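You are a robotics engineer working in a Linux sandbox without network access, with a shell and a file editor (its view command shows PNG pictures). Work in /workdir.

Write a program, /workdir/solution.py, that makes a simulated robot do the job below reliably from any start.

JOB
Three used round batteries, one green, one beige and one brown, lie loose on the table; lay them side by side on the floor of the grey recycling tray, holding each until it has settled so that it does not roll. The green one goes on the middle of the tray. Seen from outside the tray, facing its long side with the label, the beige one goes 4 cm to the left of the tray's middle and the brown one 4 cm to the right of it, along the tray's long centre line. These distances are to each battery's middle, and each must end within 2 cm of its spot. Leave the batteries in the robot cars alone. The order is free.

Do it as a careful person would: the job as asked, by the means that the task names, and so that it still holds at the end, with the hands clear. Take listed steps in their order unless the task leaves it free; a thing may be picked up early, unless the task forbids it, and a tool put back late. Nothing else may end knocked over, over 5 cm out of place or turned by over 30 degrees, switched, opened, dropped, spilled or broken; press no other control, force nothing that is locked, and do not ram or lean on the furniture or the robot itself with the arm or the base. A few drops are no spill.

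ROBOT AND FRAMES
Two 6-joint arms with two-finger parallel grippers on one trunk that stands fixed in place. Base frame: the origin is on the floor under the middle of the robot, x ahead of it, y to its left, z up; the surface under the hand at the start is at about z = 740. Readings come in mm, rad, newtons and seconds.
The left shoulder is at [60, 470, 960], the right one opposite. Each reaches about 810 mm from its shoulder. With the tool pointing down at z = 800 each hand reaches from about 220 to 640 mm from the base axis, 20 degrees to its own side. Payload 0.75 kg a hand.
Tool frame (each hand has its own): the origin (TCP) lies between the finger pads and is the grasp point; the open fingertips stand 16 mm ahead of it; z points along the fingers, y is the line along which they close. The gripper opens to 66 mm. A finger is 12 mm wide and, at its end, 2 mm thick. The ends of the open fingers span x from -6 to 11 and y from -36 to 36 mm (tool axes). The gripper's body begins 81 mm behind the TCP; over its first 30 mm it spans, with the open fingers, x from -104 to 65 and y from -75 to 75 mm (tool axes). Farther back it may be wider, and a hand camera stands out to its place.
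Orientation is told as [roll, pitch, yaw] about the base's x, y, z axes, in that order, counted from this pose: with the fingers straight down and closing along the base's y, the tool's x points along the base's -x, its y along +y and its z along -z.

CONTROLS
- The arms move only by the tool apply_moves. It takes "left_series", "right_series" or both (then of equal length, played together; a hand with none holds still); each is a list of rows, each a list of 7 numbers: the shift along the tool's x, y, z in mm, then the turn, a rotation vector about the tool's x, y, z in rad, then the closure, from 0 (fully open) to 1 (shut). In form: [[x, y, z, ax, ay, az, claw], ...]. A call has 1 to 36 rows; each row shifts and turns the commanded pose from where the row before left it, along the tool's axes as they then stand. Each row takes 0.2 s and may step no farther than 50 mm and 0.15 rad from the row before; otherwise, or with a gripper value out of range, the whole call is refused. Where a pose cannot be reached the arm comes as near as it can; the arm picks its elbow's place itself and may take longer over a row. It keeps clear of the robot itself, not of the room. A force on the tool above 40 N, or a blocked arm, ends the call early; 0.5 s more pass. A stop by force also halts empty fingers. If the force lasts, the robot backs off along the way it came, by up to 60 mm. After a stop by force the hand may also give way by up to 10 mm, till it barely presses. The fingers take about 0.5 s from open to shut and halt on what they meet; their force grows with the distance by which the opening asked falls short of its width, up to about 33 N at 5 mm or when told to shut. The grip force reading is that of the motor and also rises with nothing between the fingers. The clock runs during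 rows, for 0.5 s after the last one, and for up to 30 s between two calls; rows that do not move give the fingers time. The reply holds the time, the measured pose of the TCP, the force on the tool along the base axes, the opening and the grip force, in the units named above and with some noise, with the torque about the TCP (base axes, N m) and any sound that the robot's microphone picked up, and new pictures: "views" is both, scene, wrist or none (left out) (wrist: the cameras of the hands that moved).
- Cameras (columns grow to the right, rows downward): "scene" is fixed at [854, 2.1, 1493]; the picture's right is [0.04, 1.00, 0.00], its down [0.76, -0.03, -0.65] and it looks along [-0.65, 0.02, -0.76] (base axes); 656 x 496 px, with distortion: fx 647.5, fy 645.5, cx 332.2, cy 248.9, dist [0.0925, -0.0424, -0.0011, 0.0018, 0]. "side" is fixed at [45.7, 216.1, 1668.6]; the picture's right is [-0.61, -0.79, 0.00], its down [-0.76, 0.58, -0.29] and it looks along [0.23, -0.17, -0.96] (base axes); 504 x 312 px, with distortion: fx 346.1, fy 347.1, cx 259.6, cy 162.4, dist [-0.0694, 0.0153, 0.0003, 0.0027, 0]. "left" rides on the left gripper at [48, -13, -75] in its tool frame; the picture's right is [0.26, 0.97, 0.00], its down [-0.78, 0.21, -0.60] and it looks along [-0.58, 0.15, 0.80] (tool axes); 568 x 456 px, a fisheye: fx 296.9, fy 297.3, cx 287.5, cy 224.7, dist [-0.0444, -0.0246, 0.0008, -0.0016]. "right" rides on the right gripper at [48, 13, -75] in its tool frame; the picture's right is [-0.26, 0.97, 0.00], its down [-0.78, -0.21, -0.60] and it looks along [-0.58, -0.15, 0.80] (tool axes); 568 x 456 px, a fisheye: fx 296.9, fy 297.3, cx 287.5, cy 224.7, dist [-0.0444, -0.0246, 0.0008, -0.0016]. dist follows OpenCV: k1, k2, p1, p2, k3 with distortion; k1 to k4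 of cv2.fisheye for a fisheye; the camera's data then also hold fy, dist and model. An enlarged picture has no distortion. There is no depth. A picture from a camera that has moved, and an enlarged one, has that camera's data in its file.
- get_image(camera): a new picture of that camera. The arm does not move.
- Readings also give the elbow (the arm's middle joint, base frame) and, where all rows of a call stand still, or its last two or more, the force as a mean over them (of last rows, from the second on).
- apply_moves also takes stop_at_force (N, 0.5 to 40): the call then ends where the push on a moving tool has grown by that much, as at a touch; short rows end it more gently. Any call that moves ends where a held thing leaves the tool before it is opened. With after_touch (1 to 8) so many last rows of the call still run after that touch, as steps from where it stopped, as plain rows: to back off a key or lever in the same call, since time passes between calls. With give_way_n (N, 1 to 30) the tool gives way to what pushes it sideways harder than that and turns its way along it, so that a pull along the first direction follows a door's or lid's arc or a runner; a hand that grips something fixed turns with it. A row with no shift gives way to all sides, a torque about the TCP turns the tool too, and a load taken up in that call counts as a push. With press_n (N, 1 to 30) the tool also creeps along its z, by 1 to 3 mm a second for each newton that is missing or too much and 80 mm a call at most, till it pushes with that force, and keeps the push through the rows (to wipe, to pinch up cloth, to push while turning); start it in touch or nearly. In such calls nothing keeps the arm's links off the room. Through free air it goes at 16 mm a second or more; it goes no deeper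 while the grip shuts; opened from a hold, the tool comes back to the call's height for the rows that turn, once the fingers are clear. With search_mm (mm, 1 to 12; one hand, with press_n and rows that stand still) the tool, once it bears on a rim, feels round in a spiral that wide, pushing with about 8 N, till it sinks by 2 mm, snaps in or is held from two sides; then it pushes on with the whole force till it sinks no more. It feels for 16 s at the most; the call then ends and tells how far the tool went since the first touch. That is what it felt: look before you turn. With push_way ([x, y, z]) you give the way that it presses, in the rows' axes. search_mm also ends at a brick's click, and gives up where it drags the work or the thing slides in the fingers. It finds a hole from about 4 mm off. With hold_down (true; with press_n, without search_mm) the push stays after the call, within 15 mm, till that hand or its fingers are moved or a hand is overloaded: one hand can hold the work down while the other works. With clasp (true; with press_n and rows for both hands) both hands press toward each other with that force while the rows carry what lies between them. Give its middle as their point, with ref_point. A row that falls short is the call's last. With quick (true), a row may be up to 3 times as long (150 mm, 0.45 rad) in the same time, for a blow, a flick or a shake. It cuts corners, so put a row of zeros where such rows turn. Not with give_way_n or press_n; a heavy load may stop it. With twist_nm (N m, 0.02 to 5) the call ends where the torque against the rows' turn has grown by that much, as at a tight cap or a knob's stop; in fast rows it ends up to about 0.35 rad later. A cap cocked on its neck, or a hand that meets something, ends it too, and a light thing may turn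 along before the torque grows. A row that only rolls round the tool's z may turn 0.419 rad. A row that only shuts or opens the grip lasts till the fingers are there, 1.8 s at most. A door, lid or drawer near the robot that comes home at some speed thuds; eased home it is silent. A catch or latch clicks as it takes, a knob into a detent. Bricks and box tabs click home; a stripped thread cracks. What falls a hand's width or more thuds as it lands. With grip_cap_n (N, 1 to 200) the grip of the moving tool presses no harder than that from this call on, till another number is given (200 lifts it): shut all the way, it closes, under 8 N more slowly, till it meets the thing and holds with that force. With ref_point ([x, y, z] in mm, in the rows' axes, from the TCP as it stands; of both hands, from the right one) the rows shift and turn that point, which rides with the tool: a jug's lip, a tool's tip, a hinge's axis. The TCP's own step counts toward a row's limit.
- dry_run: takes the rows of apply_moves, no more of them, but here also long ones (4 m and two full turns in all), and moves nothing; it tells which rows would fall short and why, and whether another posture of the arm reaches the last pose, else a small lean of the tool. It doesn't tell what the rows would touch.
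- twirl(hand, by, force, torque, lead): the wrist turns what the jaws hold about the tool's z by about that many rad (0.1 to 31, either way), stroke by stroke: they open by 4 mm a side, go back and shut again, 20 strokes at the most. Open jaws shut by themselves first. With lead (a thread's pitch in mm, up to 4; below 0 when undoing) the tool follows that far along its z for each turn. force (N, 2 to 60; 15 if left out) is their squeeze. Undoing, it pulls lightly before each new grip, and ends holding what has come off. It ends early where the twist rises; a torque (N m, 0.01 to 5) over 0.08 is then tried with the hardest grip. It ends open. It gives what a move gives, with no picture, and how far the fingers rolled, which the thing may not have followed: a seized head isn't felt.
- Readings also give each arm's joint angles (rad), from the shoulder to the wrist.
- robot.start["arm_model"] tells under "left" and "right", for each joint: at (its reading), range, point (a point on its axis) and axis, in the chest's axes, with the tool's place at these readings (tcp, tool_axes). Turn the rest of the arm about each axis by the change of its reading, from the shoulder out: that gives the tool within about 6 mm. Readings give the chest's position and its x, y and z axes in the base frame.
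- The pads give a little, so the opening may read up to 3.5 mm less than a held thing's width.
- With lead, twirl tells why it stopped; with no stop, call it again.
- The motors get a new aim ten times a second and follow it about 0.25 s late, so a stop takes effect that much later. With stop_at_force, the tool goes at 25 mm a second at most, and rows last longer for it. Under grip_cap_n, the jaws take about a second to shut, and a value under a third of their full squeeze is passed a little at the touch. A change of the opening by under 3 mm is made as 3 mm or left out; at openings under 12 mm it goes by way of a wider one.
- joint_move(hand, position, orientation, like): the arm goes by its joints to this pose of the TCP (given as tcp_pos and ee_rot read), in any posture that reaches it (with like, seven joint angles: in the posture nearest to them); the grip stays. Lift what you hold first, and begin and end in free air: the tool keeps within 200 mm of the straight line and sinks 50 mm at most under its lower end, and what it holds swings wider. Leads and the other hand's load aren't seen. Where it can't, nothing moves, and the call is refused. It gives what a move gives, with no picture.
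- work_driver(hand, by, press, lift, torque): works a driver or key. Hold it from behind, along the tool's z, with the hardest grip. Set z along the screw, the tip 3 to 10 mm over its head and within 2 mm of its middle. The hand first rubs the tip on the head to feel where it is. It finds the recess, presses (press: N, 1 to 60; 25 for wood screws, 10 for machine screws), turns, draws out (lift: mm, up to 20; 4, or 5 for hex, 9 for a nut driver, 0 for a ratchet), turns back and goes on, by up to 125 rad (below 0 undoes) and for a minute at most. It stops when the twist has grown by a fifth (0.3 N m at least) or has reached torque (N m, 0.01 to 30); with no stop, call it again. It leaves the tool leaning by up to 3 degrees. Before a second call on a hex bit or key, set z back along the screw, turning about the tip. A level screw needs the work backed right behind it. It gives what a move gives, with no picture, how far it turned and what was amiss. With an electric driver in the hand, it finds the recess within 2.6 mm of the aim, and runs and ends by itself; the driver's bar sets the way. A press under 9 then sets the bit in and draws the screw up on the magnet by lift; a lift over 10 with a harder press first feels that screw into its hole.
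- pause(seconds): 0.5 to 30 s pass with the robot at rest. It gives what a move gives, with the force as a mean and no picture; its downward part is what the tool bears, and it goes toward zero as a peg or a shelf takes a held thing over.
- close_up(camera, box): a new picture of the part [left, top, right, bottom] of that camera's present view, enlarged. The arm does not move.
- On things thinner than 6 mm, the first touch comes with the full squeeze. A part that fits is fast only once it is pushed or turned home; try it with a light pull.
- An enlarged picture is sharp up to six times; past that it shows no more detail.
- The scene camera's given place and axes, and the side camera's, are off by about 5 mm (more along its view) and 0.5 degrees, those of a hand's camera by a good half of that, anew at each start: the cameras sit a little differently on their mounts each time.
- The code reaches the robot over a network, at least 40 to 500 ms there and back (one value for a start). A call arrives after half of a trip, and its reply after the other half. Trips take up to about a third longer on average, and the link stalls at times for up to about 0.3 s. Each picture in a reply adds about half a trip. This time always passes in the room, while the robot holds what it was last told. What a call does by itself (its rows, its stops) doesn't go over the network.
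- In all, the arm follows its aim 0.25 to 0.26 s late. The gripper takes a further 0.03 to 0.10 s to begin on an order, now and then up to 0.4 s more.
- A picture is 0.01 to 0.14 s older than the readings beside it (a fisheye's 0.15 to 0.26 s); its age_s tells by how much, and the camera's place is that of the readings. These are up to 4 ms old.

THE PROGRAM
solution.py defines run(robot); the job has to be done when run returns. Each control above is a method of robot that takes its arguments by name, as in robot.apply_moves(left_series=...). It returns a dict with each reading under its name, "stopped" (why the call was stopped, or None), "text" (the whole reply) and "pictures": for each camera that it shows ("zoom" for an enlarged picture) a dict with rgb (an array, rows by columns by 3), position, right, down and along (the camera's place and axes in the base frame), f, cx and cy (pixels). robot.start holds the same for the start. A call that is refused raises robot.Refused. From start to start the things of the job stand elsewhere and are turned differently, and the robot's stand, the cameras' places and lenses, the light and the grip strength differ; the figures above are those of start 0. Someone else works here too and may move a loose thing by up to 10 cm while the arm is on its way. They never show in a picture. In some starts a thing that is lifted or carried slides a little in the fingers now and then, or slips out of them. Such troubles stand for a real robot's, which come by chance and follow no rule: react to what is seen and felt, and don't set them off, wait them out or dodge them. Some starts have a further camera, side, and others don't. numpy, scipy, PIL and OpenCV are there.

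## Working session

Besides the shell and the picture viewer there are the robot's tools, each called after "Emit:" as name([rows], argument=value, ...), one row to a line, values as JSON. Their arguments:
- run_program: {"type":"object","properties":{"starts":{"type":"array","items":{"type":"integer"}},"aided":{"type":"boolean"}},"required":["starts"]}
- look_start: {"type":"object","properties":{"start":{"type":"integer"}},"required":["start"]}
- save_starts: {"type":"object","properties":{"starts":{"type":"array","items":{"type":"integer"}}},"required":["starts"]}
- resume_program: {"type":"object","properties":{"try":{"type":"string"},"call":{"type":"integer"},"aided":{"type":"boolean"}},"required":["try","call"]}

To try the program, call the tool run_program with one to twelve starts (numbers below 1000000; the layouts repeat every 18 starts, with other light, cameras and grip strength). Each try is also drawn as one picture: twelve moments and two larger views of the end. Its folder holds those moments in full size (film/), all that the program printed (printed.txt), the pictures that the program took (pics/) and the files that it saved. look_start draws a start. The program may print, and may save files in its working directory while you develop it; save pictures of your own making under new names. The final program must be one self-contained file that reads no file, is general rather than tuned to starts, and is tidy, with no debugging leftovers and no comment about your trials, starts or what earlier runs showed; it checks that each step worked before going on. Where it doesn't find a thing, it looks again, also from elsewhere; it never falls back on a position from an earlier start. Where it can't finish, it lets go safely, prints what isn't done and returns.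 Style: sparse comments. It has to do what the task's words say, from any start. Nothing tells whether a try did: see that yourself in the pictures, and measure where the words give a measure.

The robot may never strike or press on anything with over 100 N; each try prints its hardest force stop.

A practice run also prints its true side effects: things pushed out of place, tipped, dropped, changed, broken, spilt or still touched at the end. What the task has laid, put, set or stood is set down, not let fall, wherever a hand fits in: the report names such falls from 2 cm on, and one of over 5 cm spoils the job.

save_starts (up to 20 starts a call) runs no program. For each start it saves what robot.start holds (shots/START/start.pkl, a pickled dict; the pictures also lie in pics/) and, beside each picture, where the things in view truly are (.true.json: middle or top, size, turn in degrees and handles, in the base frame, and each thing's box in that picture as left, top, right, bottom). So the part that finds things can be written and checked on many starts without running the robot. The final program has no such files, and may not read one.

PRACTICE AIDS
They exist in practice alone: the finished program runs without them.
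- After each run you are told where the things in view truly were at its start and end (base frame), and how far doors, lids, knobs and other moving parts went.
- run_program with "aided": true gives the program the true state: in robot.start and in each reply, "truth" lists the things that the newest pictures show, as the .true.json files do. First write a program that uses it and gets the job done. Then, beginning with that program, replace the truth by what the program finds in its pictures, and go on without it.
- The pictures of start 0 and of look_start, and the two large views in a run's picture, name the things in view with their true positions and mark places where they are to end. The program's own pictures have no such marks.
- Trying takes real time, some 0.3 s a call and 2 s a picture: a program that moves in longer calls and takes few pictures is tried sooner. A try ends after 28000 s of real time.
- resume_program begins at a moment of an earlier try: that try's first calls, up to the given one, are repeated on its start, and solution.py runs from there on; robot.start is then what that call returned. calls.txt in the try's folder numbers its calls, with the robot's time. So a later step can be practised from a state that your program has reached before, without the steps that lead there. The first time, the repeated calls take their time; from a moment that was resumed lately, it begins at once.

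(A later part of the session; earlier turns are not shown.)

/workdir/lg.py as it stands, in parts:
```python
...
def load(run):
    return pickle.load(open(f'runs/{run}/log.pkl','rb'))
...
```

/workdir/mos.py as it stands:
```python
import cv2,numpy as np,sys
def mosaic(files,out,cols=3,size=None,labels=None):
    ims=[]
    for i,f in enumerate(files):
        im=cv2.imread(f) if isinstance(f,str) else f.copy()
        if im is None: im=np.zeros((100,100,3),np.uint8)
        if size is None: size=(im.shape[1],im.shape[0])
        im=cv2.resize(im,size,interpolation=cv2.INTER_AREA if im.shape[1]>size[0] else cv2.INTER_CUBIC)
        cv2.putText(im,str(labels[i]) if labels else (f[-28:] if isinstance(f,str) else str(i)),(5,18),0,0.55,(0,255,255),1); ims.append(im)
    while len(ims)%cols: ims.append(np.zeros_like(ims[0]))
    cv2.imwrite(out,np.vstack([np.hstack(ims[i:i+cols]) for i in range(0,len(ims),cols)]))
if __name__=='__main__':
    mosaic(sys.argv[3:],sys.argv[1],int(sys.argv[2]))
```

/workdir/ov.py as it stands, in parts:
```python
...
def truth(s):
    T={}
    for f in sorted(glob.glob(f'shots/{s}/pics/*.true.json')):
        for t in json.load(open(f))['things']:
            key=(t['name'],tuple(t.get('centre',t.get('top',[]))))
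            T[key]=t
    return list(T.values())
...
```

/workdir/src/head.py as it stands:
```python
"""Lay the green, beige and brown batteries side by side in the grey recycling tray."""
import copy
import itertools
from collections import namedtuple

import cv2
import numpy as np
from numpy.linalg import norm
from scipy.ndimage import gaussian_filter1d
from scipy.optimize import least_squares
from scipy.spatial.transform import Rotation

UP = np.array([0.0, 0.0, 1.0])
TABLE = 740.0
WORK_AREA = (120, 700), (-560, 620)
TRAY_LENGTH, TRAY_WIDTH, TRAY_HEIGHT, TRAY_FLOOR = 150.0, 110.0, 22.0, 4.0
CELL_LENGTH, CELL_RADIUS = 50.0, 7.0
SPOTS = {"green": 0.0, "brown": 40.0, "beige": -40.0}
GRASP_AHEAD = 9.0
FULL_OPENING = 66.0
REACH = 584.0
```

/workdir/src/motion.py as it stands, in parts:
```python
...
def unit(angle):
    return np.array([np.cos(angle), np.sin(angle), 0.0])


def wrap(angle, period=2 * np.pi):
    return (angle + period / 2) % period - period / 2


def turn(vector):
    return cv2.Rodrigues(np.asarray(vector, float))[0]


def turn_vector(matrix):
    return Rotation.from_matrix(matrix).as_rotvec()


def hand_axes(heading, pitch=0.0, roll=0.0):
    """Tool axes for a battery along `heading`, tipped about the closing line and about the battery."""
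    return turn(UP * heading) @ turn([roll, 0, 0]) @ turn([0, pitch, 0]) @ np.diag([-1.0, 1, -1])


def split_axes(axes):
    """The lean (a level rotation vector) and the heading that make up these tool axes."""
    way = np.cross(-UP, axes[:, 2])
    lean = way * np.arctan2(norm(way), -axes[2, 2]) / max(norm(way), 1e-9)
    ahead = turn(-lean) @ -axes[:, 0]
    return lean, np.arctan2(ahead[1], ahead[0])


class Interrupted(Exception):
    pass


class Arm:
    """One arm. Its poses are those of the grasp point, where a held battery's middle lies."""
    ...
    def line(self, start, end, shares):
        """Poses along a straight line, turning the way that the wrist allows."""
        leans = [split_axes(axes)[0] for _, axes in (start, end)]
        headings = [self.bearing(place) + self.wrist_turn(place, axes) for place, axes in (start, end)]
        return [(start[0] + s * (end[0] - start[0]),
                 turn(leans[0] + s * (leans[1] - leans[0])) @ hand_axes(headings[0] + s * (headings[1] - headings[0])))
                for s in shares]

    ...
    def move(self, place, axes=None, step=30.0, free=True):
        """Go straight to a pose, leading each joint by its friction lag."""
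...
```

View /tmp/a.png

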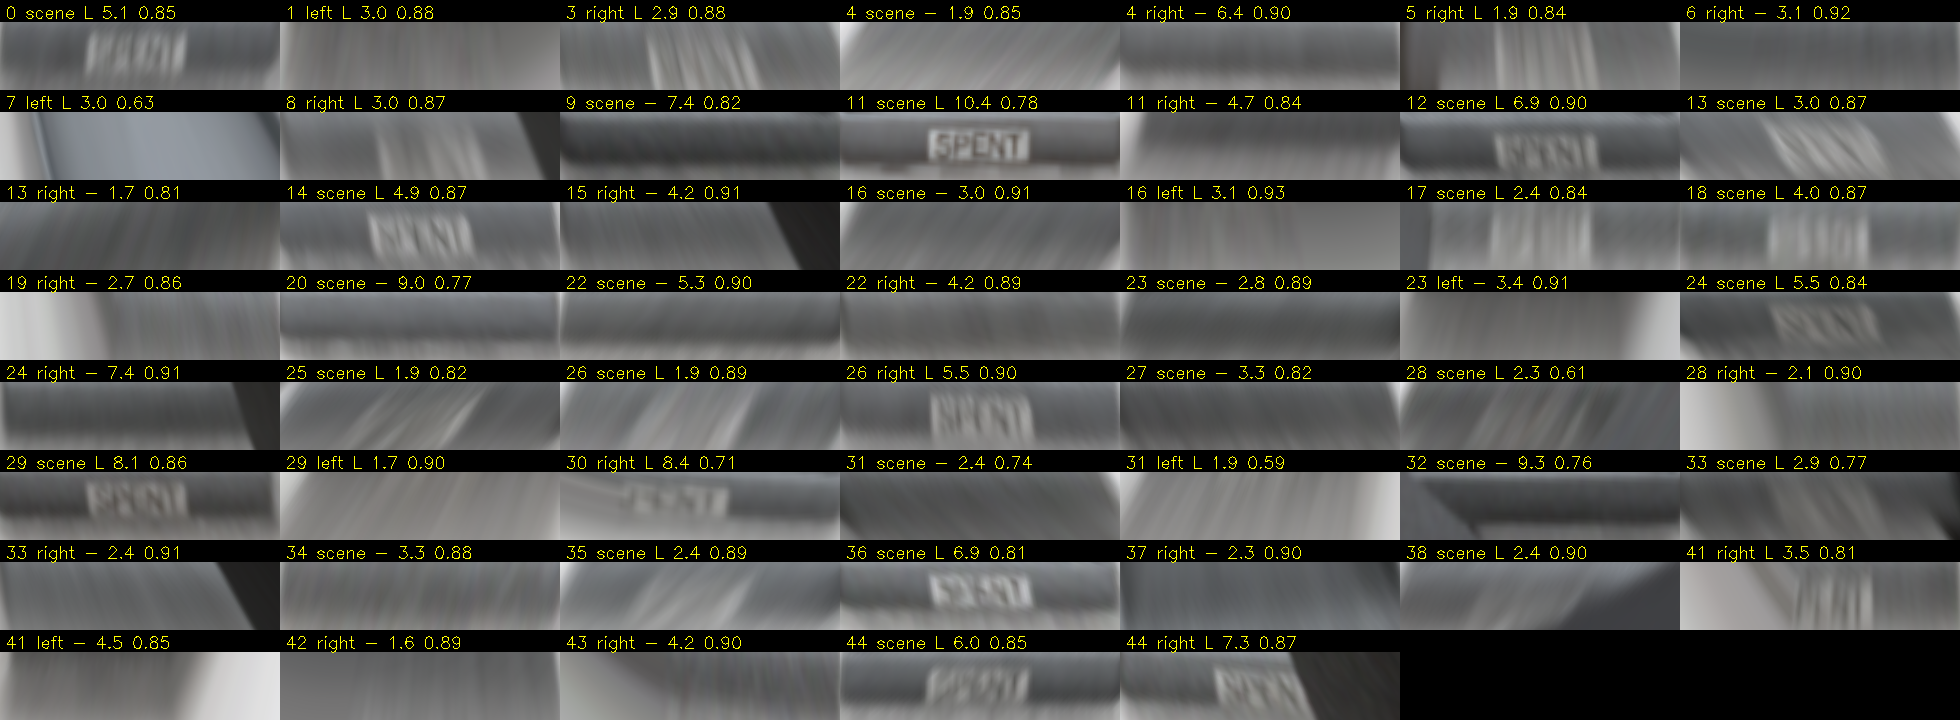

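```bash
cd /workdir && export OMP_NUM_THREADS=1 OPENBLAS_NUM_THREADS=1; python dv.py 28:scene 31:scene 46:scene 63:scene 28:side 31:side 46:side 63:side | cut -c1-220; python - <<'EOF'
from ov import truth
import collections,numpy as np
D=collections.defaultdict(list)
for s in range(18):
    for t in truth(s):
        c=t.get('centre',t.get('top'))
        if c is None or 'size' not in t: continue
        top=c[2]+t['size'][2]/2 if 'centre' in t else c[2]
        if c[0]<800: D[t['name']].append((*c[:2],top-740,*t['size']))
for n,v in D.items():
    v=np.array(v);print(n.ljust(28),len(v),'x',v[:,0].min(),v[:,0].max(),'y',v[:,1].min(),v[:,1].max(),'top',v[:,2].max(),v[0,3:])
EOF
```

```text
28:scene [272.0, 65.0, 751.0] -177.0 [array([232.,  84., 740.]), array([188., 188., 740.])] None 0.49
31:scene [385.0, 73.0, 751.0] 129.0 [array([184., 184., 740.]), array([184.,  20., 740.])] None 0.44
46:scene [272.0, 65.0, 751.0] -177.0 [array([220.,  72., 740.]), array([688., 248., 740.])] None 0.45
63:scene [349.0, 135.0, 751.0] 104.0 [array([160., -88., 740.]), array([168.,   4., 740.])] None 0.49
28:side [272.0, 65.0, 751.0] -177.0 [array([ 120., -148.,  740.]), array([268.,  72., 740.])] (array([266.6,  68.9]), 4, np.float64(0.91), array([0., 0.]), -2) 0.48
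31:side [385.0, 73.0, 751.0] 129.0 [array([384.,  76., 740.]), array([668., 372., 740.])] (array([387.4,  73.3]), -51, np.float64(0.87), array([0., 0.]), -3) 0.46
46:side [272.0, 65.0, 751.0] -177.0 [array([ 120., -156.,  740.]), array([120., -56., 740.])] None 0.46
63:side [349.0, 135.0, 751.0] 104.0 [array([356., 132., 740.]), array([ 120., -180.,  740.])] (array([352.3, 133. ]), -75, np.float64(0.87), array([0., 0.]), -1) 0.45
rechargeable battery         18 x 265.0 439.0 y -241.0 -57.0 top 14.0 [50. 14. 14.]
grey recycling tray floor    18 x 272.0 419.0 y -59.0 168.0 top 2.0 [136.  96.]
alkaline battery             36 x 241.0 523.0 y -328.0 444.0 top 14.0 [50. 14. 14.]
grey recycling tray          18 x 272.0 419.0 y -59.0 168.0 top 22.0 [150. 110.  22.]
pliers                       18 x 413.0 579.0 y -20.0 198.0 top 16.0 [173.  40.  16.]
marker pen                   18 x 416.0 582.0 y 160.0 378.0 top 18.0 [135.  20.  18.]
empty tape core              17 x 421.0 587.0 y -255.0 -37.0 top 18.5 [38. 38. 19.]
battery tester               17 x 461.0 627.0 y -365.0 -147.0 top 26.0 [90. 90. 26.]
insulating tape              17 x 476.0 642.0 y -190.0 28.0 top 18.5 [62. 62. 19.]
cross screwdriver            15 x 411.0 577.0 y 335.0 548.0 top 30.5 [204.  34.  31.]
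computer power plug          6 x 701.0 751.0 y 262.0 362.0 top 12.0 [11.  7. 16.]
distance sensor              3 x 793.0 793.0 y 101.0 201.0 top 62.5 [45. 16. 21.]
blue battery tray            6 x 505.0 555.0 y -500.0 -450.0 top 22.0 [150. 110.  22.]
battery charger              1 x 570.0 570.0 y -655.0 -655.0 top 28.5 [88. 94. 29.]
charger plug                 1 x 672.0 672.0 y -790.0 -790.0 top 77.0 [36. 35. 52.]
soldering iron               1 x 730.0 730.0 y -590.0 -590.0 top 44.0 [159.  16.  16.]
fan plug                     1 x 764.0 764.0 y -790.0 -790.0 top 77.0 [36. 35. 52.]
motor test rig               2 x 675.0 725.0 y -400.0 -350.0 top 60.5 [90. 80. 61.]
```

View /tmp/a.png

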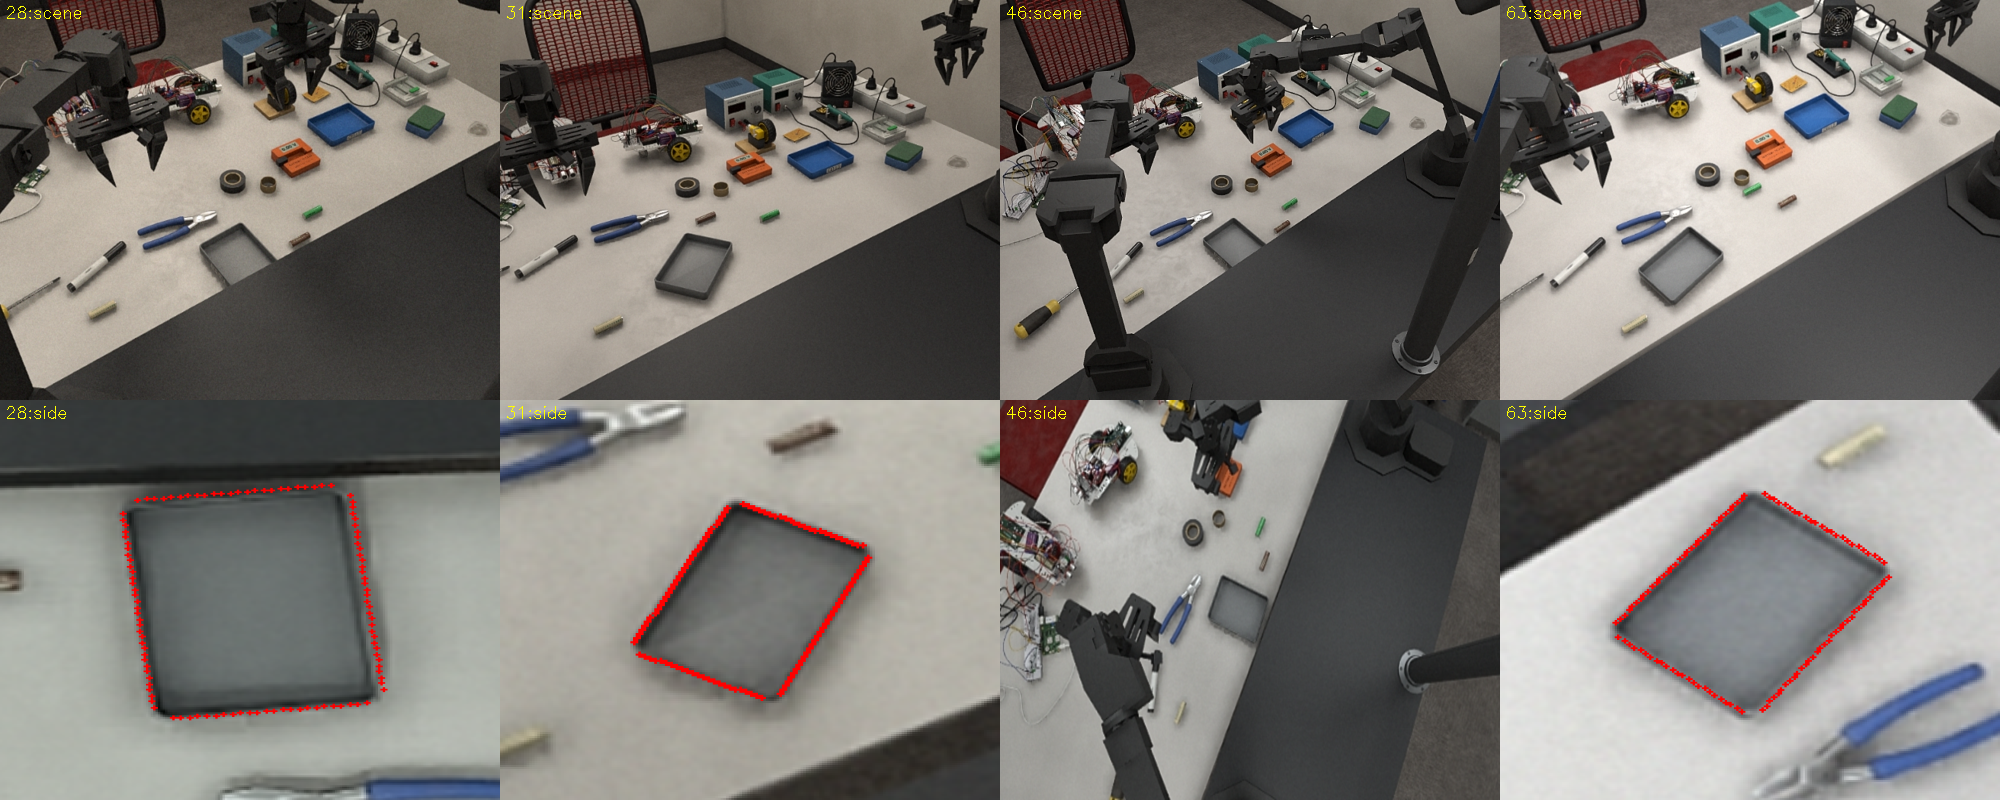

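```bash
cd /workdir && head -8 runs/003_start0/printed.txt | cut -c1-900; cat src/exp2.py | head -40; python - <<'EOF'
import pickle,numpy as np
for s in (0,28,31,63,11,20):
    d=pickle.load(open(f'shots/{s}/start.pkl','rb'));print(s,d['pictures']['scene']['position'],d['pictures']['scene']['rgb'].shape)
print({k:(v if k not in('pictures','text') else '') for k,v in d.items()})
EOF
```

```text
park       left at [331.3 428.5 932.5] err [ 1.3 -1.5  2.5] rot [-0.7 -0.6  0.3] gap 66.0 lag [ -1.  -23.8  -5.   -1.   -4.2  -2. ] [ 3.   9.  10.2  1.   2.   4. ]
park       right at [ 329.  -428.1  934. ] err [-1.   1.9  4. ] rot [ 1.1 -0.7  0.1] gap 66.0 lag [  0.6 -28.   -5.   -6.   -5.8   2. ] [ 3.   9.   6.6 -5.   2.   4. ]
1 [256.7 101.8 809. ] {'stopped': None, 'text': 'every row is in reach', 'every row is in reach': '', 'truth': [{'name': 'rechargeable battery', 'centre': [395.0, -143.0, 747.0], 'size': [50.0, 14.0, 14.0], 'yaw': -90.0, 'tilt': 0, 'foot_top_z': [740.0, 754.0]}, {'name': 'grey recycling tray floor', 'top': [369.0, 47.0, 742.0], 'size': [136.0, 96.0], 'yaw': 64.0}, {'name': 'alkaline battery', 'centre': [301.0, 274.0, 747.0], 'size': [50.0, 14.0, 14.0], 'yaw': -90.0, 'tilt': 0, 'foot_top_z': [740.0, 754.0]}, {'name': 'alkaline battery', 'centre': [513.0, -189.0, 747.0], 'size': [50.0, 14.0, 14.0], 'yaw': -90.0, 'tilt': 0, 'foot_top_z': [740.0, 754.0]}, {'name': 'cross screwdriver', 'centre': [575.0, 487.0, 755.0], 'size': [204.0, 34.0, 31.0], 'yaw': -78.0, 'tilt': 0, 'foot_top_z': [740.0, 771.0], 'handles': [[563.0, 542.0, 755.0]]}, {'name': 'kitchen scale tare button', 'centre': [374.0, 
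label      left at [255.5 102.6 807.5] err [-1.2  0.8 -1.5] rot [ 0.3 -0.3  0.1] gap 66.0 lag [ -1.2 -23.8  -8.2  -1.   -4.2  -3. ] [-0.2  8.6 10.2  6.7  4.6 -2. ]
park       left at [328.1 428.1 933.4] err [-1.9 -1.9  3.4] rot [-1.2 -0.6 -0. ] gap 66.0 lag [ -1.2 -20.5  -9.1  -1.   -4.2  -3. ] [-0.2  8.6 10.2  0.7  1.8 -2. ]
-1 [481.3  -7.8 809. ] {'stopped': None, 'text': 'right hand would fall short: row 19, 20 (row 19: joint 2 at its end (1 is at the shoulder); short by 5.0 mm and 0.017 rad; no clear posture reaches the last pose from here; it does with the tool turned by [0.471, -0.227, 0.0] rad about the base axes)', 'right hand would fall short': 'row 19, 20 (row 19: joint 2 at its end (1 is at the shoulder); short by 5.0 mm and 0.017 rad; no clear posture reaches the last pose from here; it does with the tool turned by [0.471, -0.227, 0.0] rad about the base axes)', 'truth': [{'name': 'rechargeable battery', 'centre': [395.0, -143.0, 747.0], 'size': [50.0, 14.0, 14.0], 'yaw': -90.0, 'tilt': 0, 'foot_top_z': [740.0, 754.0]}, {'name': 'grey recycling tray floor', 'top': [369.0, 47.0, 742.0], 'size': [136.0, 96.0], 'yaw': 64.0}, {'name': 'alkaline battery', 'centre': [301.0, 274.0, 747.0], 'size': [50.0,
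== green right 2.4244228278869095 [ 0. -0.  0.] [ 5.4 -2.6  0. ]
hover      right at [ 394.1 -144.8  811.9] err [-0.9 -1.8 -0.1] rot [-0.2  0.2 -0.2] gap 36.0 lag [  0.6 -28.   -7.9  -6.5  -5.8   1.6] [ 4.  10.4  6.6 -5.   0.5  4. ]
import pickle
np.set_printoptions(precision=1,suppress=True,linewidth=200)
def run(robot):
    out=[]
    arms={s:Arm(robot,s) for s in('left','right')}
    for a in arms.values():
        p=np.array([330,a.sign*430,930.]);R=hand_axes(-a.sign*1.0)
        r=robot.joint_move(hand=a.side,position=[float(v) for v in p-GRASP_AHEAD*R[:,2]],orientation=[0,0,-a.sign*1.0]); a.read(r); a.command=a.aim=(p,R)
        print(r['t'],r['stopped'],a.place-p,np.degrees(turn_vector(a.axes@R.T)),a.joints,r[a.side+'_force'])
    def raw(a,p,R,tag):
        n=int(norm(p-a.command[0])/25)+2
        q0=a.joints
        a.play(a.line(a.command,(p,R),np.r_[np.arange(1,n+1)/n,1,1]))
        q=a.inverse(a.place,a.axes,a.joints);d=a.inverse(p,R,q)-q
        print(a.side[0],tag.ljust(8),'lag',1000*d,'dir',np.sign(a.joints-q0)*(abs(a.joints-q0)>.01))
    for a in arms.values():
        for D in(330,480,575):
            b=-a.sign*1.0;R=hand_axes(b);p=a.shoulder*[1,1,0]+D*unit(b)+830*UP
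            raw(a,p,R,'go%d'%D);raw(a,p-35*UP,R,'down');raw(a,p+20*UP,R,'up');raw(a,p-30*unit(b),R,'in');raw(a,p,R,'out')
            if D==480:
                raw(a,p+30*unit(b+1.57),hand_axes(b+.2,0,.1),'+');raw(a,p,R,'-')
        raw(a,np.array([330,a.sign*430,930.]),R,'park')
0 [ 854.     2.1 1493. ] (496, 656, 3)
28 [-252.6  379.5 1496.3] (496, 656, 3)
31 [-293.7  377.3 1397.4] (496, 656, 3)
63 [-219.6  335.8 1588.7] (496, 656, 3)
11 [ 854.3  578.3 1308.7] (496, 656, 3)
20 [ 768.4 -303.2 1310.2] (496, 656, 3)
{'stopped': None, 'text': '', 't': 0.0, 'left_tcp_pos': [405.9, 99.6, 947.2], 'left_ee_rot': [0.011, 0.009, 0.0], 'left_force': [0.2, 0.5, 0.1], 'left_ft_torque': [-0.01, 0.07, -0.01], 'left_finger_gap': 66.0, 'left_gripper_force': 0.1, 'left_joint angles': [0.82, 0.567, 0.0, 1.117, 0.0, 1.471, 0.819], 'left_elbow': [204.0, 315.2, 1181.2], 'right_tcp_pos': [386.1, -160.5, 981.2], 'right_ee_rot': [-0.008, 0.009, 0.0], 'right_force': [-0.4, 1.2, 0.4], 'right_ft_torque': [-0.01, 0.01, -0.02], 'right_finger_gap': 66.0, 'right_gripper_force': 0.0, 'right_joint angles': [0.759, 0.337, 0.0, 1.375, 0.0, 1.442, 0.759], 'right_elbow': [173.2, -363.1, 1223.0], 'chest position': [-0.1, 0.1, 960.0], 'chest axes': [[1.0, -0.0002, 0.0], [0.0002, 1.0, 0.0], [0.0, 0.0, 1.0]], 'pictures': '', 'arm_model': {'left': {'at': [0.81978, 0.5681, 0.0, 1.11631, 0.00035, 1.47149, 0.81838], 'range': [[-3.05433, 3.05433], [-1.81514, 1.22173], [0.0, 0.0], [0.03491, 3.10669], [-3.05433, 3.05433], [-1.8326, 2.19911], [-3.05433, 3.05433]], 'point': [[60.0, 470.0, -48.1], [60.0, 470.0, 0.0], [60.0, 470.0, 0.0], [204.4, 315.3, 220.8], [340.0, 170.1, 198.2], [407.8, 97.4, 186.8], [406.7, 98.5, 82.1]], 'axis': [[0.0, 0.0, -1.0], [0.731, 0.6824, 0.0], [0.0, 0.0, 0.0], [0.731, 0.6824, 0.0], [-0.678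, 0.7263, 0.1134], [0.731, 0.6824, -0.0003], [0.01, -0.0102, 0.9999]], 'slides': [False, False, False, False, False, False, False], 'tcp': [405.9, 99.5, -12.9], 'tool_axes': [[-1.0, 0.0005, 0.0092], [0.0006, 0.9999, 0.0102], [-0.0092, 0.0102, -0.9999]]}, 'right': {'at': [0.75922, 0.33667, 0.0, 1.37602, 0.00017, 1.44164, 0.75852], 'range': [[-3.05433, 3.05433], [-1.81514, 1.22173], [0.0, 0.0], [0.03491, 3.10669], [-3.05433, 3.05433], [-1.8326, 2.19911], [-3.05433, 3.05433]], 'point': [[60.0, -470.0, -48.0], [60.0, -470.0, 0.0], [60.0, -470.0, 0.0], [172.7, -363.1, 263.5], [316.3, -226.8, 235.2], [388.1, -158.7, 221.0], [387.1, -159.6, 116.3]], 'axis': [[0.0, 0.0, 1.0], [-0.6883, 0.7254, 0.0], [0.0, 0.0, 0.0], [-0.6883, 0.7254, 0.0], [0.7181, 0.6814, -0.1414], [-0.6883, 0.7254, 0.0001], [-0.0093, -0.0087, -0.9999]], 'slides': [False, False, False, False, False, False, False], 'tcp': [386.3, -160.4, 21.3], 'tool_axes': [[-1.0, 0.0001, 0.0085], [0.0, 1.0, -0.0087], [-0.0085, -0.0087, -0.9999]]}}}
```

```bash
cd /workdir && cat > src/exp3.py <<'EOF'
np.set_printoptions(precision=1,suppress=True,linewidth=200)
def run(robot):
    a=Arm(robot,'left')
    a.move([330,430,930],hand_axes(-1.0))
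    def dry(poses):
        rows=[];place,axes=a.command;tcp=place-GRASP_AHEAD*axes[:,2];last=a.command
        for pose in poses:
            for place,new in a.line(last,pose,[1/3,2/3,1]):
                t=place-GRASP_AHEAD*new[:,2];rows.append([float(v) for v in np.r_[axes.T@(t-tcp),turn_vector(axes.T@new),0.5]]);tcp,axes=t,new
            last=pose
        return robot.dry_run(left_series=rows)['text']
    seen=set()
    for h in(-180,-135,-90,-45,0,45,90):
        s=''
        for x in(170,190,205,220,235,250,265,280):
            R=hand_axes(np.radians(h));p=np.array([x,200,747.])
            t=dry([(p+65*UP,R),(p,R)]);s+=f' {x}:'+('ok' if 'every' in t else t.split('short: ')[1].split('(')[0].replace('row ','').replace(' ',''))
            if 'every' not in t and len(seen)<4 and x>200: seen.add(t);print(h,x,t)
        print(h,s)
EOF
cat src/head.py src/motion.py src/exp3.py > solution.py
```

```text
(no output)
```

Emit:
run_program(starts=[10], aided=true)

```text
start 10: the program crashed; ended at 0 s after 1 calls; force stops 0; side effects: none; picture: runs/008_start10/film.png
truly, at the start (base frame, mm): rechargeable battery middle [298.0, -141.0, 747.0], turned -90.0 degrees; grey recycling tray floor top [272.0, 65.0, 742.0], turned -177.0 degrees; alkaline battery middle [319.0, 337.0, 747.0], turned -90.0 degrees; alkaline battery middle [251.0, -70.0, 747.0], turned -90.0 degrees; grey recycling tray middle [272.0, 65.0, 751.0], turned -177.0 degrees; empty tape core middle [421.0, -105.0, 749.0], turned -90.0 degrees; insulating tape middle [476.0, -40.0, 749.0], turned -90.0 degrees; tester plunger middle [461.0, -173.0, 759.0], slid to -0.0 (shut 0.0, open 8.0); marker pen middle [416.0, 310.0, 749.0], turned -70.0 degrees; pliers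 middle [413.0, 130.0, 748.0], turned -98.0 degrees; battery tester middle [461.0, -215.0, 753.0], turned -90.0 degrees; cross screwdriver middle [411.0, 480.0, 755.0], turned -78.0 degrees
truly, at the end (base frame, mm): rechargeable battery middle [298.0, -141.0, 747.0], turned -90.0 degrees; grey recycling tray floor top [272.0, 65.0, 742.0], turned -177.0 degrees; alkaline battery middle [319.0, 337.0, 747.0], turned -90.0 degrees; alkaline battery middle [251.0, -70.0, 747.0], turned -90.0 degrees; grey recycling tray middle [272.0, 65.0, 751.0], turned -177.0 degrees; empty tape core middle [421.0, -105.0, 749.0], turned -90.0 degrees; insulating tape middle [476.0, -40.0, 749.0], turned -90.0 degrees; tester plunger middle [461.0, -173.0, 759.0], slid to -0.0 (shut 0.0, open 8.0); marker pen middle [416.0, 310.0, 749.0], turned -70.0 degrees; pliers middle [413.0, 130.0, 748.0], turned -98.0 degrees; battery tester middle [461.0, -215.0, 753.0], turned -90.0 degrees; cross screwdriver middle [411.0, 480.0, 755.0], turned -78.0 degrees
truly, parts that move: tester plunger slides from 0 (shut) to 8 (open) mm: -0 at the start, -0 to -0 on the way, -0 at the end
Traceback (most recent call last):
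  File "solution.py", line 201, in run
    a.move([330,430,930],hand_axes(-1.0))
    ~~~~~~^^^^^^^^^^^^^^^^^^^^^^^^^^^^^^^
  File "solution.py", line 169, in move
    self.play(poses + poses[-1:] * (2 if free else 1))
    ~~~~~~~~~^^^^^^^^^^^^^^^^^^^^^^^^^^^^^^^^^^^^^^^^^
  File "solution.py", line 142, in play
    reply = self.robot.apply_moves(**{self.side + "_series": rows[first:first + 36]}, **options)
Refused: -0.0015151515151514694 is not a number from 0 to 1
```

```bash
cd /workdir && cp src/motion.py src/motion_old.py && python - <<'EOF'
s=open('src/motion.py').read()
a=s.index('class Interrupted');
new='''class Setback(Exception):
    """A step did not work out; the job looks again and carries on."""


class Arm:
    """One arm. Its poses are those of the grasp point, where a held battery's middle lies."""

    JOINTS = [0, 1, 3, 4, 5, 6]

    def __init__(self, robot, side):
        self.robot, self.side = robot, side
        self.sign = 1 if side == "left" else -1
        model = robot.start["arm_model"][side]
        chest = np.array(robot.start["chest position"], float)
        self.zero, self.points, self.pins = (np.array(model[key], float)[self.JOINTS] for key in ("at", "point", "axis"))
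        self.points += chest
        self.pins /= norm(self.pins, axis=1, keepdims=True)
        self.tool = Rotation.from_matrix(np.array(model["tool_axes"]).T).as_matrix()
        self.tip = chest + model["tcp"] + GRASP_AHEAD * self.tool[:, 2]
        self.shoulder = self.points[1]
        self.forearm = norm(self.tip - self.points[4])
        self.read(robot.start)
        self.command = self.aim = (self.place, self.axes)
        self.opening = FULL_OPENING
        self.in_step = False

    def read(self, reply):
        self.axes = Rotation.from_euler("xyz", reply[self.side + "_ee_rot"]).as_matrix() @ hand_axes(0)
        self.place = reply[self.side + "_tcp_pos"] + GRASP_AHEAD * self.axes[:, 2]
        self.gap = reply[self.side + "_finger_gap"]
        self.joints = np.array(reply[self.side + "_joint angles"])[self.JOINTS]
        if reply["stopped"]:
            self.command = self.aim = (self.place, self.axes)
            self.in_step = False
            raise Setback(f"the {self.side} arm was stopped: {reply['stopped']}")

    def forward(self, joints):
        spin, shift, points, pins = np.eye(3), np.zeros(3), [], []
        for point, pin, angle in zip(self.points, self.pins, joints - self.zero):
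            points.append(spin @ point + shift)
            pins.append(spin @ pin)
            step = turn(pins[-1] * angle)
            spin, shift = step @ spin, step @ (shift - points[-1]) + points[-1]
        place = spin @ self.tip + shift
        return place, spin @ self.tool, np.vstack([np.cross(pins, place - points).T, np.transpose(pins)])

    def inverse(self, place, axes, joints):
        for _ in range(60):
            at, at_axes, jacobian = self.forward(joints)
            miss = np.r_[place - at, turn_vector(axes @ at_axes.T)]
            if norm(miss[:3]) < 0.02 and norm(miss[3:]) < 1e-4:
                return joints
            step = np.linalg.lstsq(jacobian, miss, rcond=None)[0]
            joints = joints + step * min(1, 0.3 / abs(step).max())
        raise Setback(f"a pose is out of the {self.side} arm's reach")

    def dead_band(self, place):
        """How far each joint's command has to lead it, against friction and weight, to turn it down and up."""
        lever = norm((place - self.shoulder)[:2])
        return np.array([[-2.5, -0.083 * lever, -17, -2.5, -4, -4], [2.5, -2, 1, 2.5, 5, 4]]) / 1000

    def bearing(self, place):
        return np.arctan2(*(place - self.shoulder)[1::-1])

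    def stretch(self, place, axes):
        return norm(place - self.forearm * axes[:, 2] - self.shoulder)

    def wrist_turn(self, place, axes):
        return wrap(split_axes(axes)[1] - self.bearing(place))

    def line(self, start, end, shares):
        """Poses along a straight line, turning the way that the wrist allows."""
        leans = [split_axes(axes)[0] for _, axes in (start, end)]
        headings = [self.bearing(place) + self.wrist_turn(place, axes) for place, axes in (start, end)]
        return [(start[0] + s * (end[0] - start[0]),
                 turn(leans[0] + s * (leans[1] - leans[0])) @ hand_axes(headings[0] + s * (headings[1] - headings[0])))
                for s in shares]

    def rows(self, poses, longest=48.0, widest=0.145):
        rows, (place, axes) = [], self.command
        tcp = place - GRASP_AHEAD * axes[:, 2]
        for place, new_axes in poses:
            new_tcp = place - GRASP_AHEAD * new_axes[:, 2]
            shift, spin = axes.T @ (new_tcp - tcp), turn_vector(axes.T @ new_axes)
            parts = int(max(norm(shift) / longest, norm(spin) / widest)) + 1
            for part in range(parts):
                step = np.r_[turn(-spin * part / parts) @ shift / parts, spin / parts, 1 - self.opening / FULL_OPENING]
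                rows.append(step.tolist())
            tcp, axes = new_tcp, new_axes
        return rows

    def can_follow(self, poses):
        path = [pose for leg in zip([self.command] + poses, poses) for pose in self.line(*leg, (0.33, 0.67, 1))]
        reply = self.robot.dry_run(**{self.side + "_series": self.rows(path, np.inf, np.inf)})
        return "short" not in reply["text"]

    def play(self, poses):
        rows = self.rows(poses)
        for first in range(0, len(rows), 36):
            self.read(self.robot.apply_moves(**{self.side + "_series": rows[first:first + 36]}))
        self.command = poses[-1]

    def synchronise(self):
        """Rows are steps from the commanded pose, which is unknown at the start and after a stop."""
        pose = (self.place, self.axes)
        self.read(self.robot.joint_move(
            hand=self.side, position=(self.place - GRASP_AHEAD * self.axes[:, 2]).tolist(),
            orientation=Rotation.from_matrix(self.axes @ hand_axes(0)).as_euler("xyz").tolist(),
            like=np.insert(self.joints, 2, 0).tolist()))
        self.command = self.aim = pose
        self.in_step = True

    def move(self, place, axes=None, step=30.0, start=None):
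        """Go straight to a pose, leading each joint through its dead band."""
        end = (np.array(place, float), self.aim[1] if axes is None else axes)
        start = start or (self.place, self.axes)
        swing = abs(self.wrist_turn(*end) + self.bearing(end[0]) - self.wrist_turn(*start) - self.bearing(start[0]))
        count = int(max(norm(end[0] - start[0]) / step, swing / 0.12, norm(turn_vector(end[1] @ start[1].T)) / 0.1)) + 1
        shares = np.arange(1, count + 1) / count
        if count > 2:
            shares = np.r_[0.4 / count, shares[:-1], 1 - 0.3 / count, 1]
        joints = self.inverse(*start, self.joints)
        lead = self.inverse(*self.command, joints) - joints
        poses = []
        for pose in self.line(start, end, shares):
            ahead = self.inverse(*pose, joints)
            lead = np.clip(lead + 12 * (ahead - joints), *self.dead_band(pose[0]))
            joints = ahead
            poses.append(self.forward(joints + lead)[:2])
        self.play(poses + poses[-1:] * 2)
        self.aim = end

    def grip(self, opening, wait=3):
        self.opening = opening
        self.play([self.command] * wait)

    def feel_down(self, lowest):
        """Sink in small steps till the hand no longer follows, then take the pressure off."""
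        stalled = []
        while len(stalled) < 2 or self.place[2] - self.aim[0][2] < 4:
            if self.aim[0][2] < lowest:
                raise Setback("the hand met no surface")
            command, height = self.command, self.place[2]
            self.move(self.aim[0] - 2.5 * UP, start=self.aim)
            stalled = stalled + [command] if height - self.place[2] < 0.9 else []
        self.play([stalled[0]] * 2)
'''
open('src/motion.py','w').write(s[:a]+new)
EOF
cat > src/exp3.py <<'EOF'
np.set_printoptions(precision=1,suppress=True,linewidth=200)
def run(robot):
    a=Arm(robot,'left');p0=a.place;a.synchronise();print(a.place-p0)
    a.move([330,430,930],hand_axes(-1.0));print(a.place)
    def dry(poses):
        path = [pose for leg in zip([a.command] + poses, poses) for pose in a.line(*leg, (0.33, 0.67, 1))]
        return robot.dry_run(left_series=a.rows(path,np.inf,np.inf))['text']
    seen=set()
    for h in(-180,-135,-90,-45,0,45,90):
        s=''
        for x in(150,170,190,205,220,235,250,265,280):
            R=hand_axes(np.radians(h));p=np.array([x,200,747.])
            t=dry([(p+65*UP,R),(p,R)]);s+=f' {x}:'+('ok' if 'every' in t else t.split('short: ')[1].split('(')[0].replace('row ','').replace(' ',''))
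            if 'every' not in t and len(seen)<3 and x>180: seen.add(t);print(h,x,t)
        print(h,s)
EOF
cat src/head.py src/motion.py src/exp3.py > solution.py
```

```text
(no output)
```

Emit:
run_program(starts=[10], aided=true)

```text
start 10: the program ran to its end; ended at 15 s after 65 calls; force stops 0; side effects: none; picture: runs/009_start10/film.png
truly, at the start (base frame, mm): rechargeable battery middle [298.0, -141.0, 747.0], turned -90.0 degrees; grey recycling tray floor top [272.0, 65.0, 742.0], turned -177.0 degrees; alkaline battery middle [319.0, 337.0, 747.0], turned -90.0 degrees; alkaline battery middle [251.0, -70.0, 747.0], turned -90.0 degrees; grey recycling tray middle [272.0, 65.0, 751.0], turned -177.0 degrees; empty tape core middle [421.0, -105.0, 749.0], turned -90.0 degrees; insulating tape middle [476.0, -40.0, 749.0], turned -90.0 degrees; tester plunger middle [461.0, -173.0, 759.0], slid to -0.0 (shut 0.0, open 8.0); marker pen middle [416.0, 310.0, 749.0], turned -70.0 degrees; pliers middle [413.0, 130.0, 748.0], turned -98.0 degrees; battery tester middle [461.0, -215.0, 753.0], turned -90.0 degrees; cross screwdriver middle [411.0, 480.0, 755.0], turned -78.0 degrees
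truly, at the end (base frame, mm): rechargeable battery middle [298.0, -141.0, 747.0], turned -90.0 degrees; grey recycling tray floor top [272.0, 65.0, 742.0], turned -177.0 degrees; alkaline battery middle [319.0, 337.0, 747.0], turned -90.0 degrees; alkaline battery middle [251.0, -70.0, 747.0], turned -90.0 degrees; cross screwdriver middle [411.0, 480.0, 755.0], turned -78.0 degrees; marker pen middle [416.0, 310.0, 749.0], turned -70.0 degrees; grey recycling tray middle [272.0, 65.0, 751.0], turned -177.0 degrees; empty tape core middle [421.0, -105.0, 749.0], turned -90.0 degrees; insulating tape middle [476.0, -40.0, 749.0], turned -90.0 degrees; tester plunger middle [461.0, -173.0, 759.0], slid to -0.0 (shut 0.0, open 8.0); battery tester middle [461.0, -215.0, 753.0], turned -90.0 degrees; pliers middle [413.0, 130.0, 748.0], turned -98.0 degrees; kitchen scale tare button middle [274.0, 735.0, 759.0], slid to -0.0 (shut 0.0, open 2.0); kitchen scale middle [360.0, 790.0, 749.0], turned -90.0 degrees; computer power plug middle [701.0, 362.0, 744.0], turned -54.0 degrees
truly, parts that move: tester plunger slides from 0 (shut) to 8 (open) mm: -0 at the start, -0 to -0 on the way, -0 at the end; kitchen scale tare button slides from 0 (shut) to 2 (open) mm: -0 at the start, -0 to -0 on the way, -0 at the end
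[-0.2  0.2 -0.4]
[329.5 429.5 928.2]
-180 190 left hand would fall short: row 4, 5, 6 (row 4: the arm would meet the robot's body; short by 22.0 mm and 0.017 rad; no clear posture reaches the last pose from here; it does with the tool turned by [-0.367, 0.367, 0.0] rad about the base axes)
-180  150:3,4,5,6 170:3,4,5,6 190:4,5,6 205:ok 220:ok 235:ok 250:ok 265:ok 280:ok
-135 190 left hand would fall short: row 3, 4, 5, 6 (row 3: the arm would meet the robot's body; short by 50.0 mm and 0.244 rad; no clear posture reaches the last pose from here)
-135 205 left hand would fall short: row 3, 4, 5, 6 (row 3: the arm would meet the robot's body; short by 28.0 mm and 0.122 rad; no clear posture reaches the last pose from here)
-135  150:3,4,5,6 170:3,4,5,6 190:3,4,5,6 205:3,4,5,6 220:4,5,6 235:5,6 250:ok 265:ok 280:ok
-90  150:3,4,5,6 170:3,4,5,6 190:3,4,5,6 205:3,4,5,6 220:3,4,5,6 235:5,6 250:6 265:ok 280:ok
-45  150:3,4,5,6 170:3,4,5,6 190:3,4,5,6 205:3,4,5,6 220:3,4,5,6 235:5,6 250:ok 265:ok 280:ok
0  150:3,4,5,6 170:3,4,5,6 190:3,4,5,6 205:5,6 220:6 235:6 250:ok 265:ok 280:ok
45  150:3,4,5,6 170:3,4,5,6 190:3,4,5,6 205:3,4,5,6 220:4,5,6 235:5,6 250:ok 265:ok 280:ok
90  150:3,4,5,6 170:3,4,5,6 190:3,4,5,6 205:3,4,5,6 220:3,4,5,6 235:5,6 250:6 265:ok 280:ok
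```

```bash
cd /workdir && cat > src/exp3.py <<'EOF'
np.set_printoptions(precision=1,suppress=True,linewidth=200)
def run(robot):
    a=Arm(robot,'left');p0=a.place;a.synchronise()
    a.move([330,430,930],hand_axes(-1.0))
    def limit(R,z,y=200):
        lo,hi=170,290
        while hi-lo>2:
            x=(lo+hi)/2;p=np.array([x,y,z*1.])
            if a.can_follow([(p+[100,0,60],R),(p,R)]): hi=x
            else: lo=x
        return round(hi)
    for op in(66,30):
        a.grip(op)
        for h in(-90,90,-45,0,-135):
            print(op,h,[limit(turn([0,np.radians(l),0])@hand_axes(np.radians(h)),747) for l in((0,12) if op==66 else(0,6,12,18,24))])
    print('z',[(z,limit(hand_axes(-1.57),z)) for z in(730,740,750,760,770,785,800,820,850)])
    print('y',[(y,limit(hand_axes(-1.57),747,y)) for y in(-50,50,300,400,470)])
EOF
cat src/head.py src/motion.py src/exp3.py > solution.py
```

```text
(no output)
```

Emit:
run_program(starts=[10], aided=true)

```text
start 10: the program ran to its end; ended at 53 s after 298 calls; force stops 0; side effects: none; picture: runs/010_start10/film.png
truly, at the start (base frame, mm): rechargeable battery middle [298.0, -141.0, 747.0], turned -90.0 degrees; grey recycling tray floor top [272.0, 65.0, 742.0], turned -177.0 degrees; alkaline battery middle [319.0, 337.0, 747.0], turned -90.0 degrees; alkaline battery middle [251.0, -70.0, 747.0], turned -90.0 degrees; grey recycling tray middle [272.0, 65.0, 751.0], turned -177.0 degrees; empty tape core middle [421.0, -105.0, 749.0], turned -90.0 degrees; insulating tape middle [476.0, -40.0, 749.0], turned -90.0 degrees; tester plunger middle [461.0, -173.0, 759.0], slid to -0.0 (shut 0.0, open 8.0); marker pen middle [416.0, 310.0, 749.0], turned -70.0 degrees; pliers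 middle [413.0, 130.0, 748.0], turned -98.0 degrees; battery tester middle [461.0, -215.0, 753.0], turned -90.0 degrees; cross screwdriver middle [411.0, 480.0, 755.0], turned -78.0 degrees
truly, at the end (base frame, mm): rechargeable battery middle [298.0, -141.0, 747.0], turned -90.0 degrees; grey recycling tray floor top [272.0, 65.0, 742.0], turned -177.0 degrees; alkaline battery middle [319.0, 337.0, 747.0], turned -90.0 degrees; alkaline battery middle [251.0, -70.0, 747.0], turned -90.0 degrees; cross screwdriver middle [411.0, 480.0, 755.0], turned -78.0 degrees; marker pen middle [416.0, 310.0, 749.0], turned -70.0 degrees; grey recycling tray middle [272.0, 65.0, 751.0], turned -177.0 degrees; empty tape core middle [421.0, -105.0, 749.0], turned -90.0 degrees; insulating tape middle [476.0, -40.0, 749.0], turned -90.0 degrees; tester plunger middle [461.0, -173.0, 759.0], slid to -0.0 (shut 0.0, open 8.0); battery tester middle [461.0, -215.0, 753.0], turned -90.0 degrees; pliers middle [413.0, 130.0, 748.0], turned -98.0 degrees; kitchen scale tare button middle [274.0, 735.0, 759.0], slid to -0.0 (shut 0.0, open 2.0); kitchen scale middle [360.0, 790.0, 749.0], turned -90.0 degrees; computer power plug middle [701.0, 362.0, 744.0], turned -54.0 degrees
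truly, parts that move: tester plunger slides from 0 (shut) to 8 (open) mm: -0 at the start, -0 to -0 on the way, -0 at the end; kitchen scale tare button slides from 0 (shut) to 2 (open) mm: -0 at the start, -0 to -0 on the way, -0 at the end
66 -90 [252, 224]
66 90 [252, 224]
66 -45 [241, 224]
66 0 [238, 192]
66 -135 [241, 224]
30 -90 [252, 232, 206, 200, 194]
30 90 [252, 222, 208, 200, 196]
30 -45 [241, 228, 213, 206, 198]
30 0 [238, 224, 192, 185, 181]
30 -135 [241, 226, 211, 204, 198]
z [(730, 252), (740, 252), (750, 252), (760, 219), (770, 219), (785, 217), (800, 211), (820, 202), (850, 172)]
y [(-50, 290), (50, 252), (300, 252), (400, 252), (470, 252)]
```

```bash
cd /workdir && cat > t4.py <<'EOF'
from tv import *
d=pickle.load(open('shots/0/start.pkl','rb'));a=Arm(types.SimpleNamespace(start=d),'left')
for z in(737,747,810):
  for pitch in(0,-10,-20,-30):
    q=a.joints;R=hand_axes(-1,np.radians(pitch));last=None
    for D in range(400,760,2):
        p=a.shoulder*[1,1,0]+D*unit(-1)+z*UP
        try:q=a.inverse(p,R,q)
        except Setback:break
        if q[1]>1.2217 or q[2]<0.035:break
        last=(D,round(a.stretch(p,R)),np.round(q,2).tolist())
    print(z,pitch,last)
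for D in(150,200,250,300):
    p=a.shoulder*[1,1,0]+D*unit(0)+747*UP;print(D,np.round(a.inverse(p,hand_axes(0),a.joints),2).tolist())
EOF
python t4.py
```

```text
737 0 (594, 594, [1.0, 1.21, 0.59, 0.0, 1.35, -0.0])
737 -10 (630, 594, [1.0, 1.21, 0.59, 0.0, 1.17, -0.0])
737 -20 (664, 593, [1.0, 1.22, 0.6, 0.0, 0.97, -0.0])
737 -30 (692, 589, [1.0, 1.21, 0.66, -0.0, 0.74, -0.0])
747 0 (596, 596, [1.0, 1.2, 0.55, 0.0, 1.38, -0.0])
747 -10 (632, 596, [1.0, 1.21, 0.56, 0.0, 1.2, -0.0])
747 -20 (666, 595, [1.0, 1.22, 0.58, 0.0, 1.0, -0.0])
747 -30 (694, 591, [1.0, 1.21, 0.65, -0.0, 0.77, -0.0])
810 0 (600, 603, [1.0, 1.18, 0.39, 0.0, 1.57, -0.0])
810 -10 (638, 604, [1.0, 1.22, 0.33, 0.0, 1.42, -0.0])
810 -20 (672, 602, [1.0, 1.19, 0.41, 0.0, 1.19, -0.0])
810 -30 (706, 602, [1.0, 1.22, 0.4, 0.0, 0.99, -0.0])
150 [-0.0, 0.12, 2.84, -0.0, 0.19, -0.0]
200 [0.0, 0.19, 2.66, -0.0, 0.29, -0.0]
250 [0.0, 0.27, 2.49, -0.0, 0.39, -0.0]
300 [0.0, 0.35, 2.3, -0.0, 0.49, -0.0]
```

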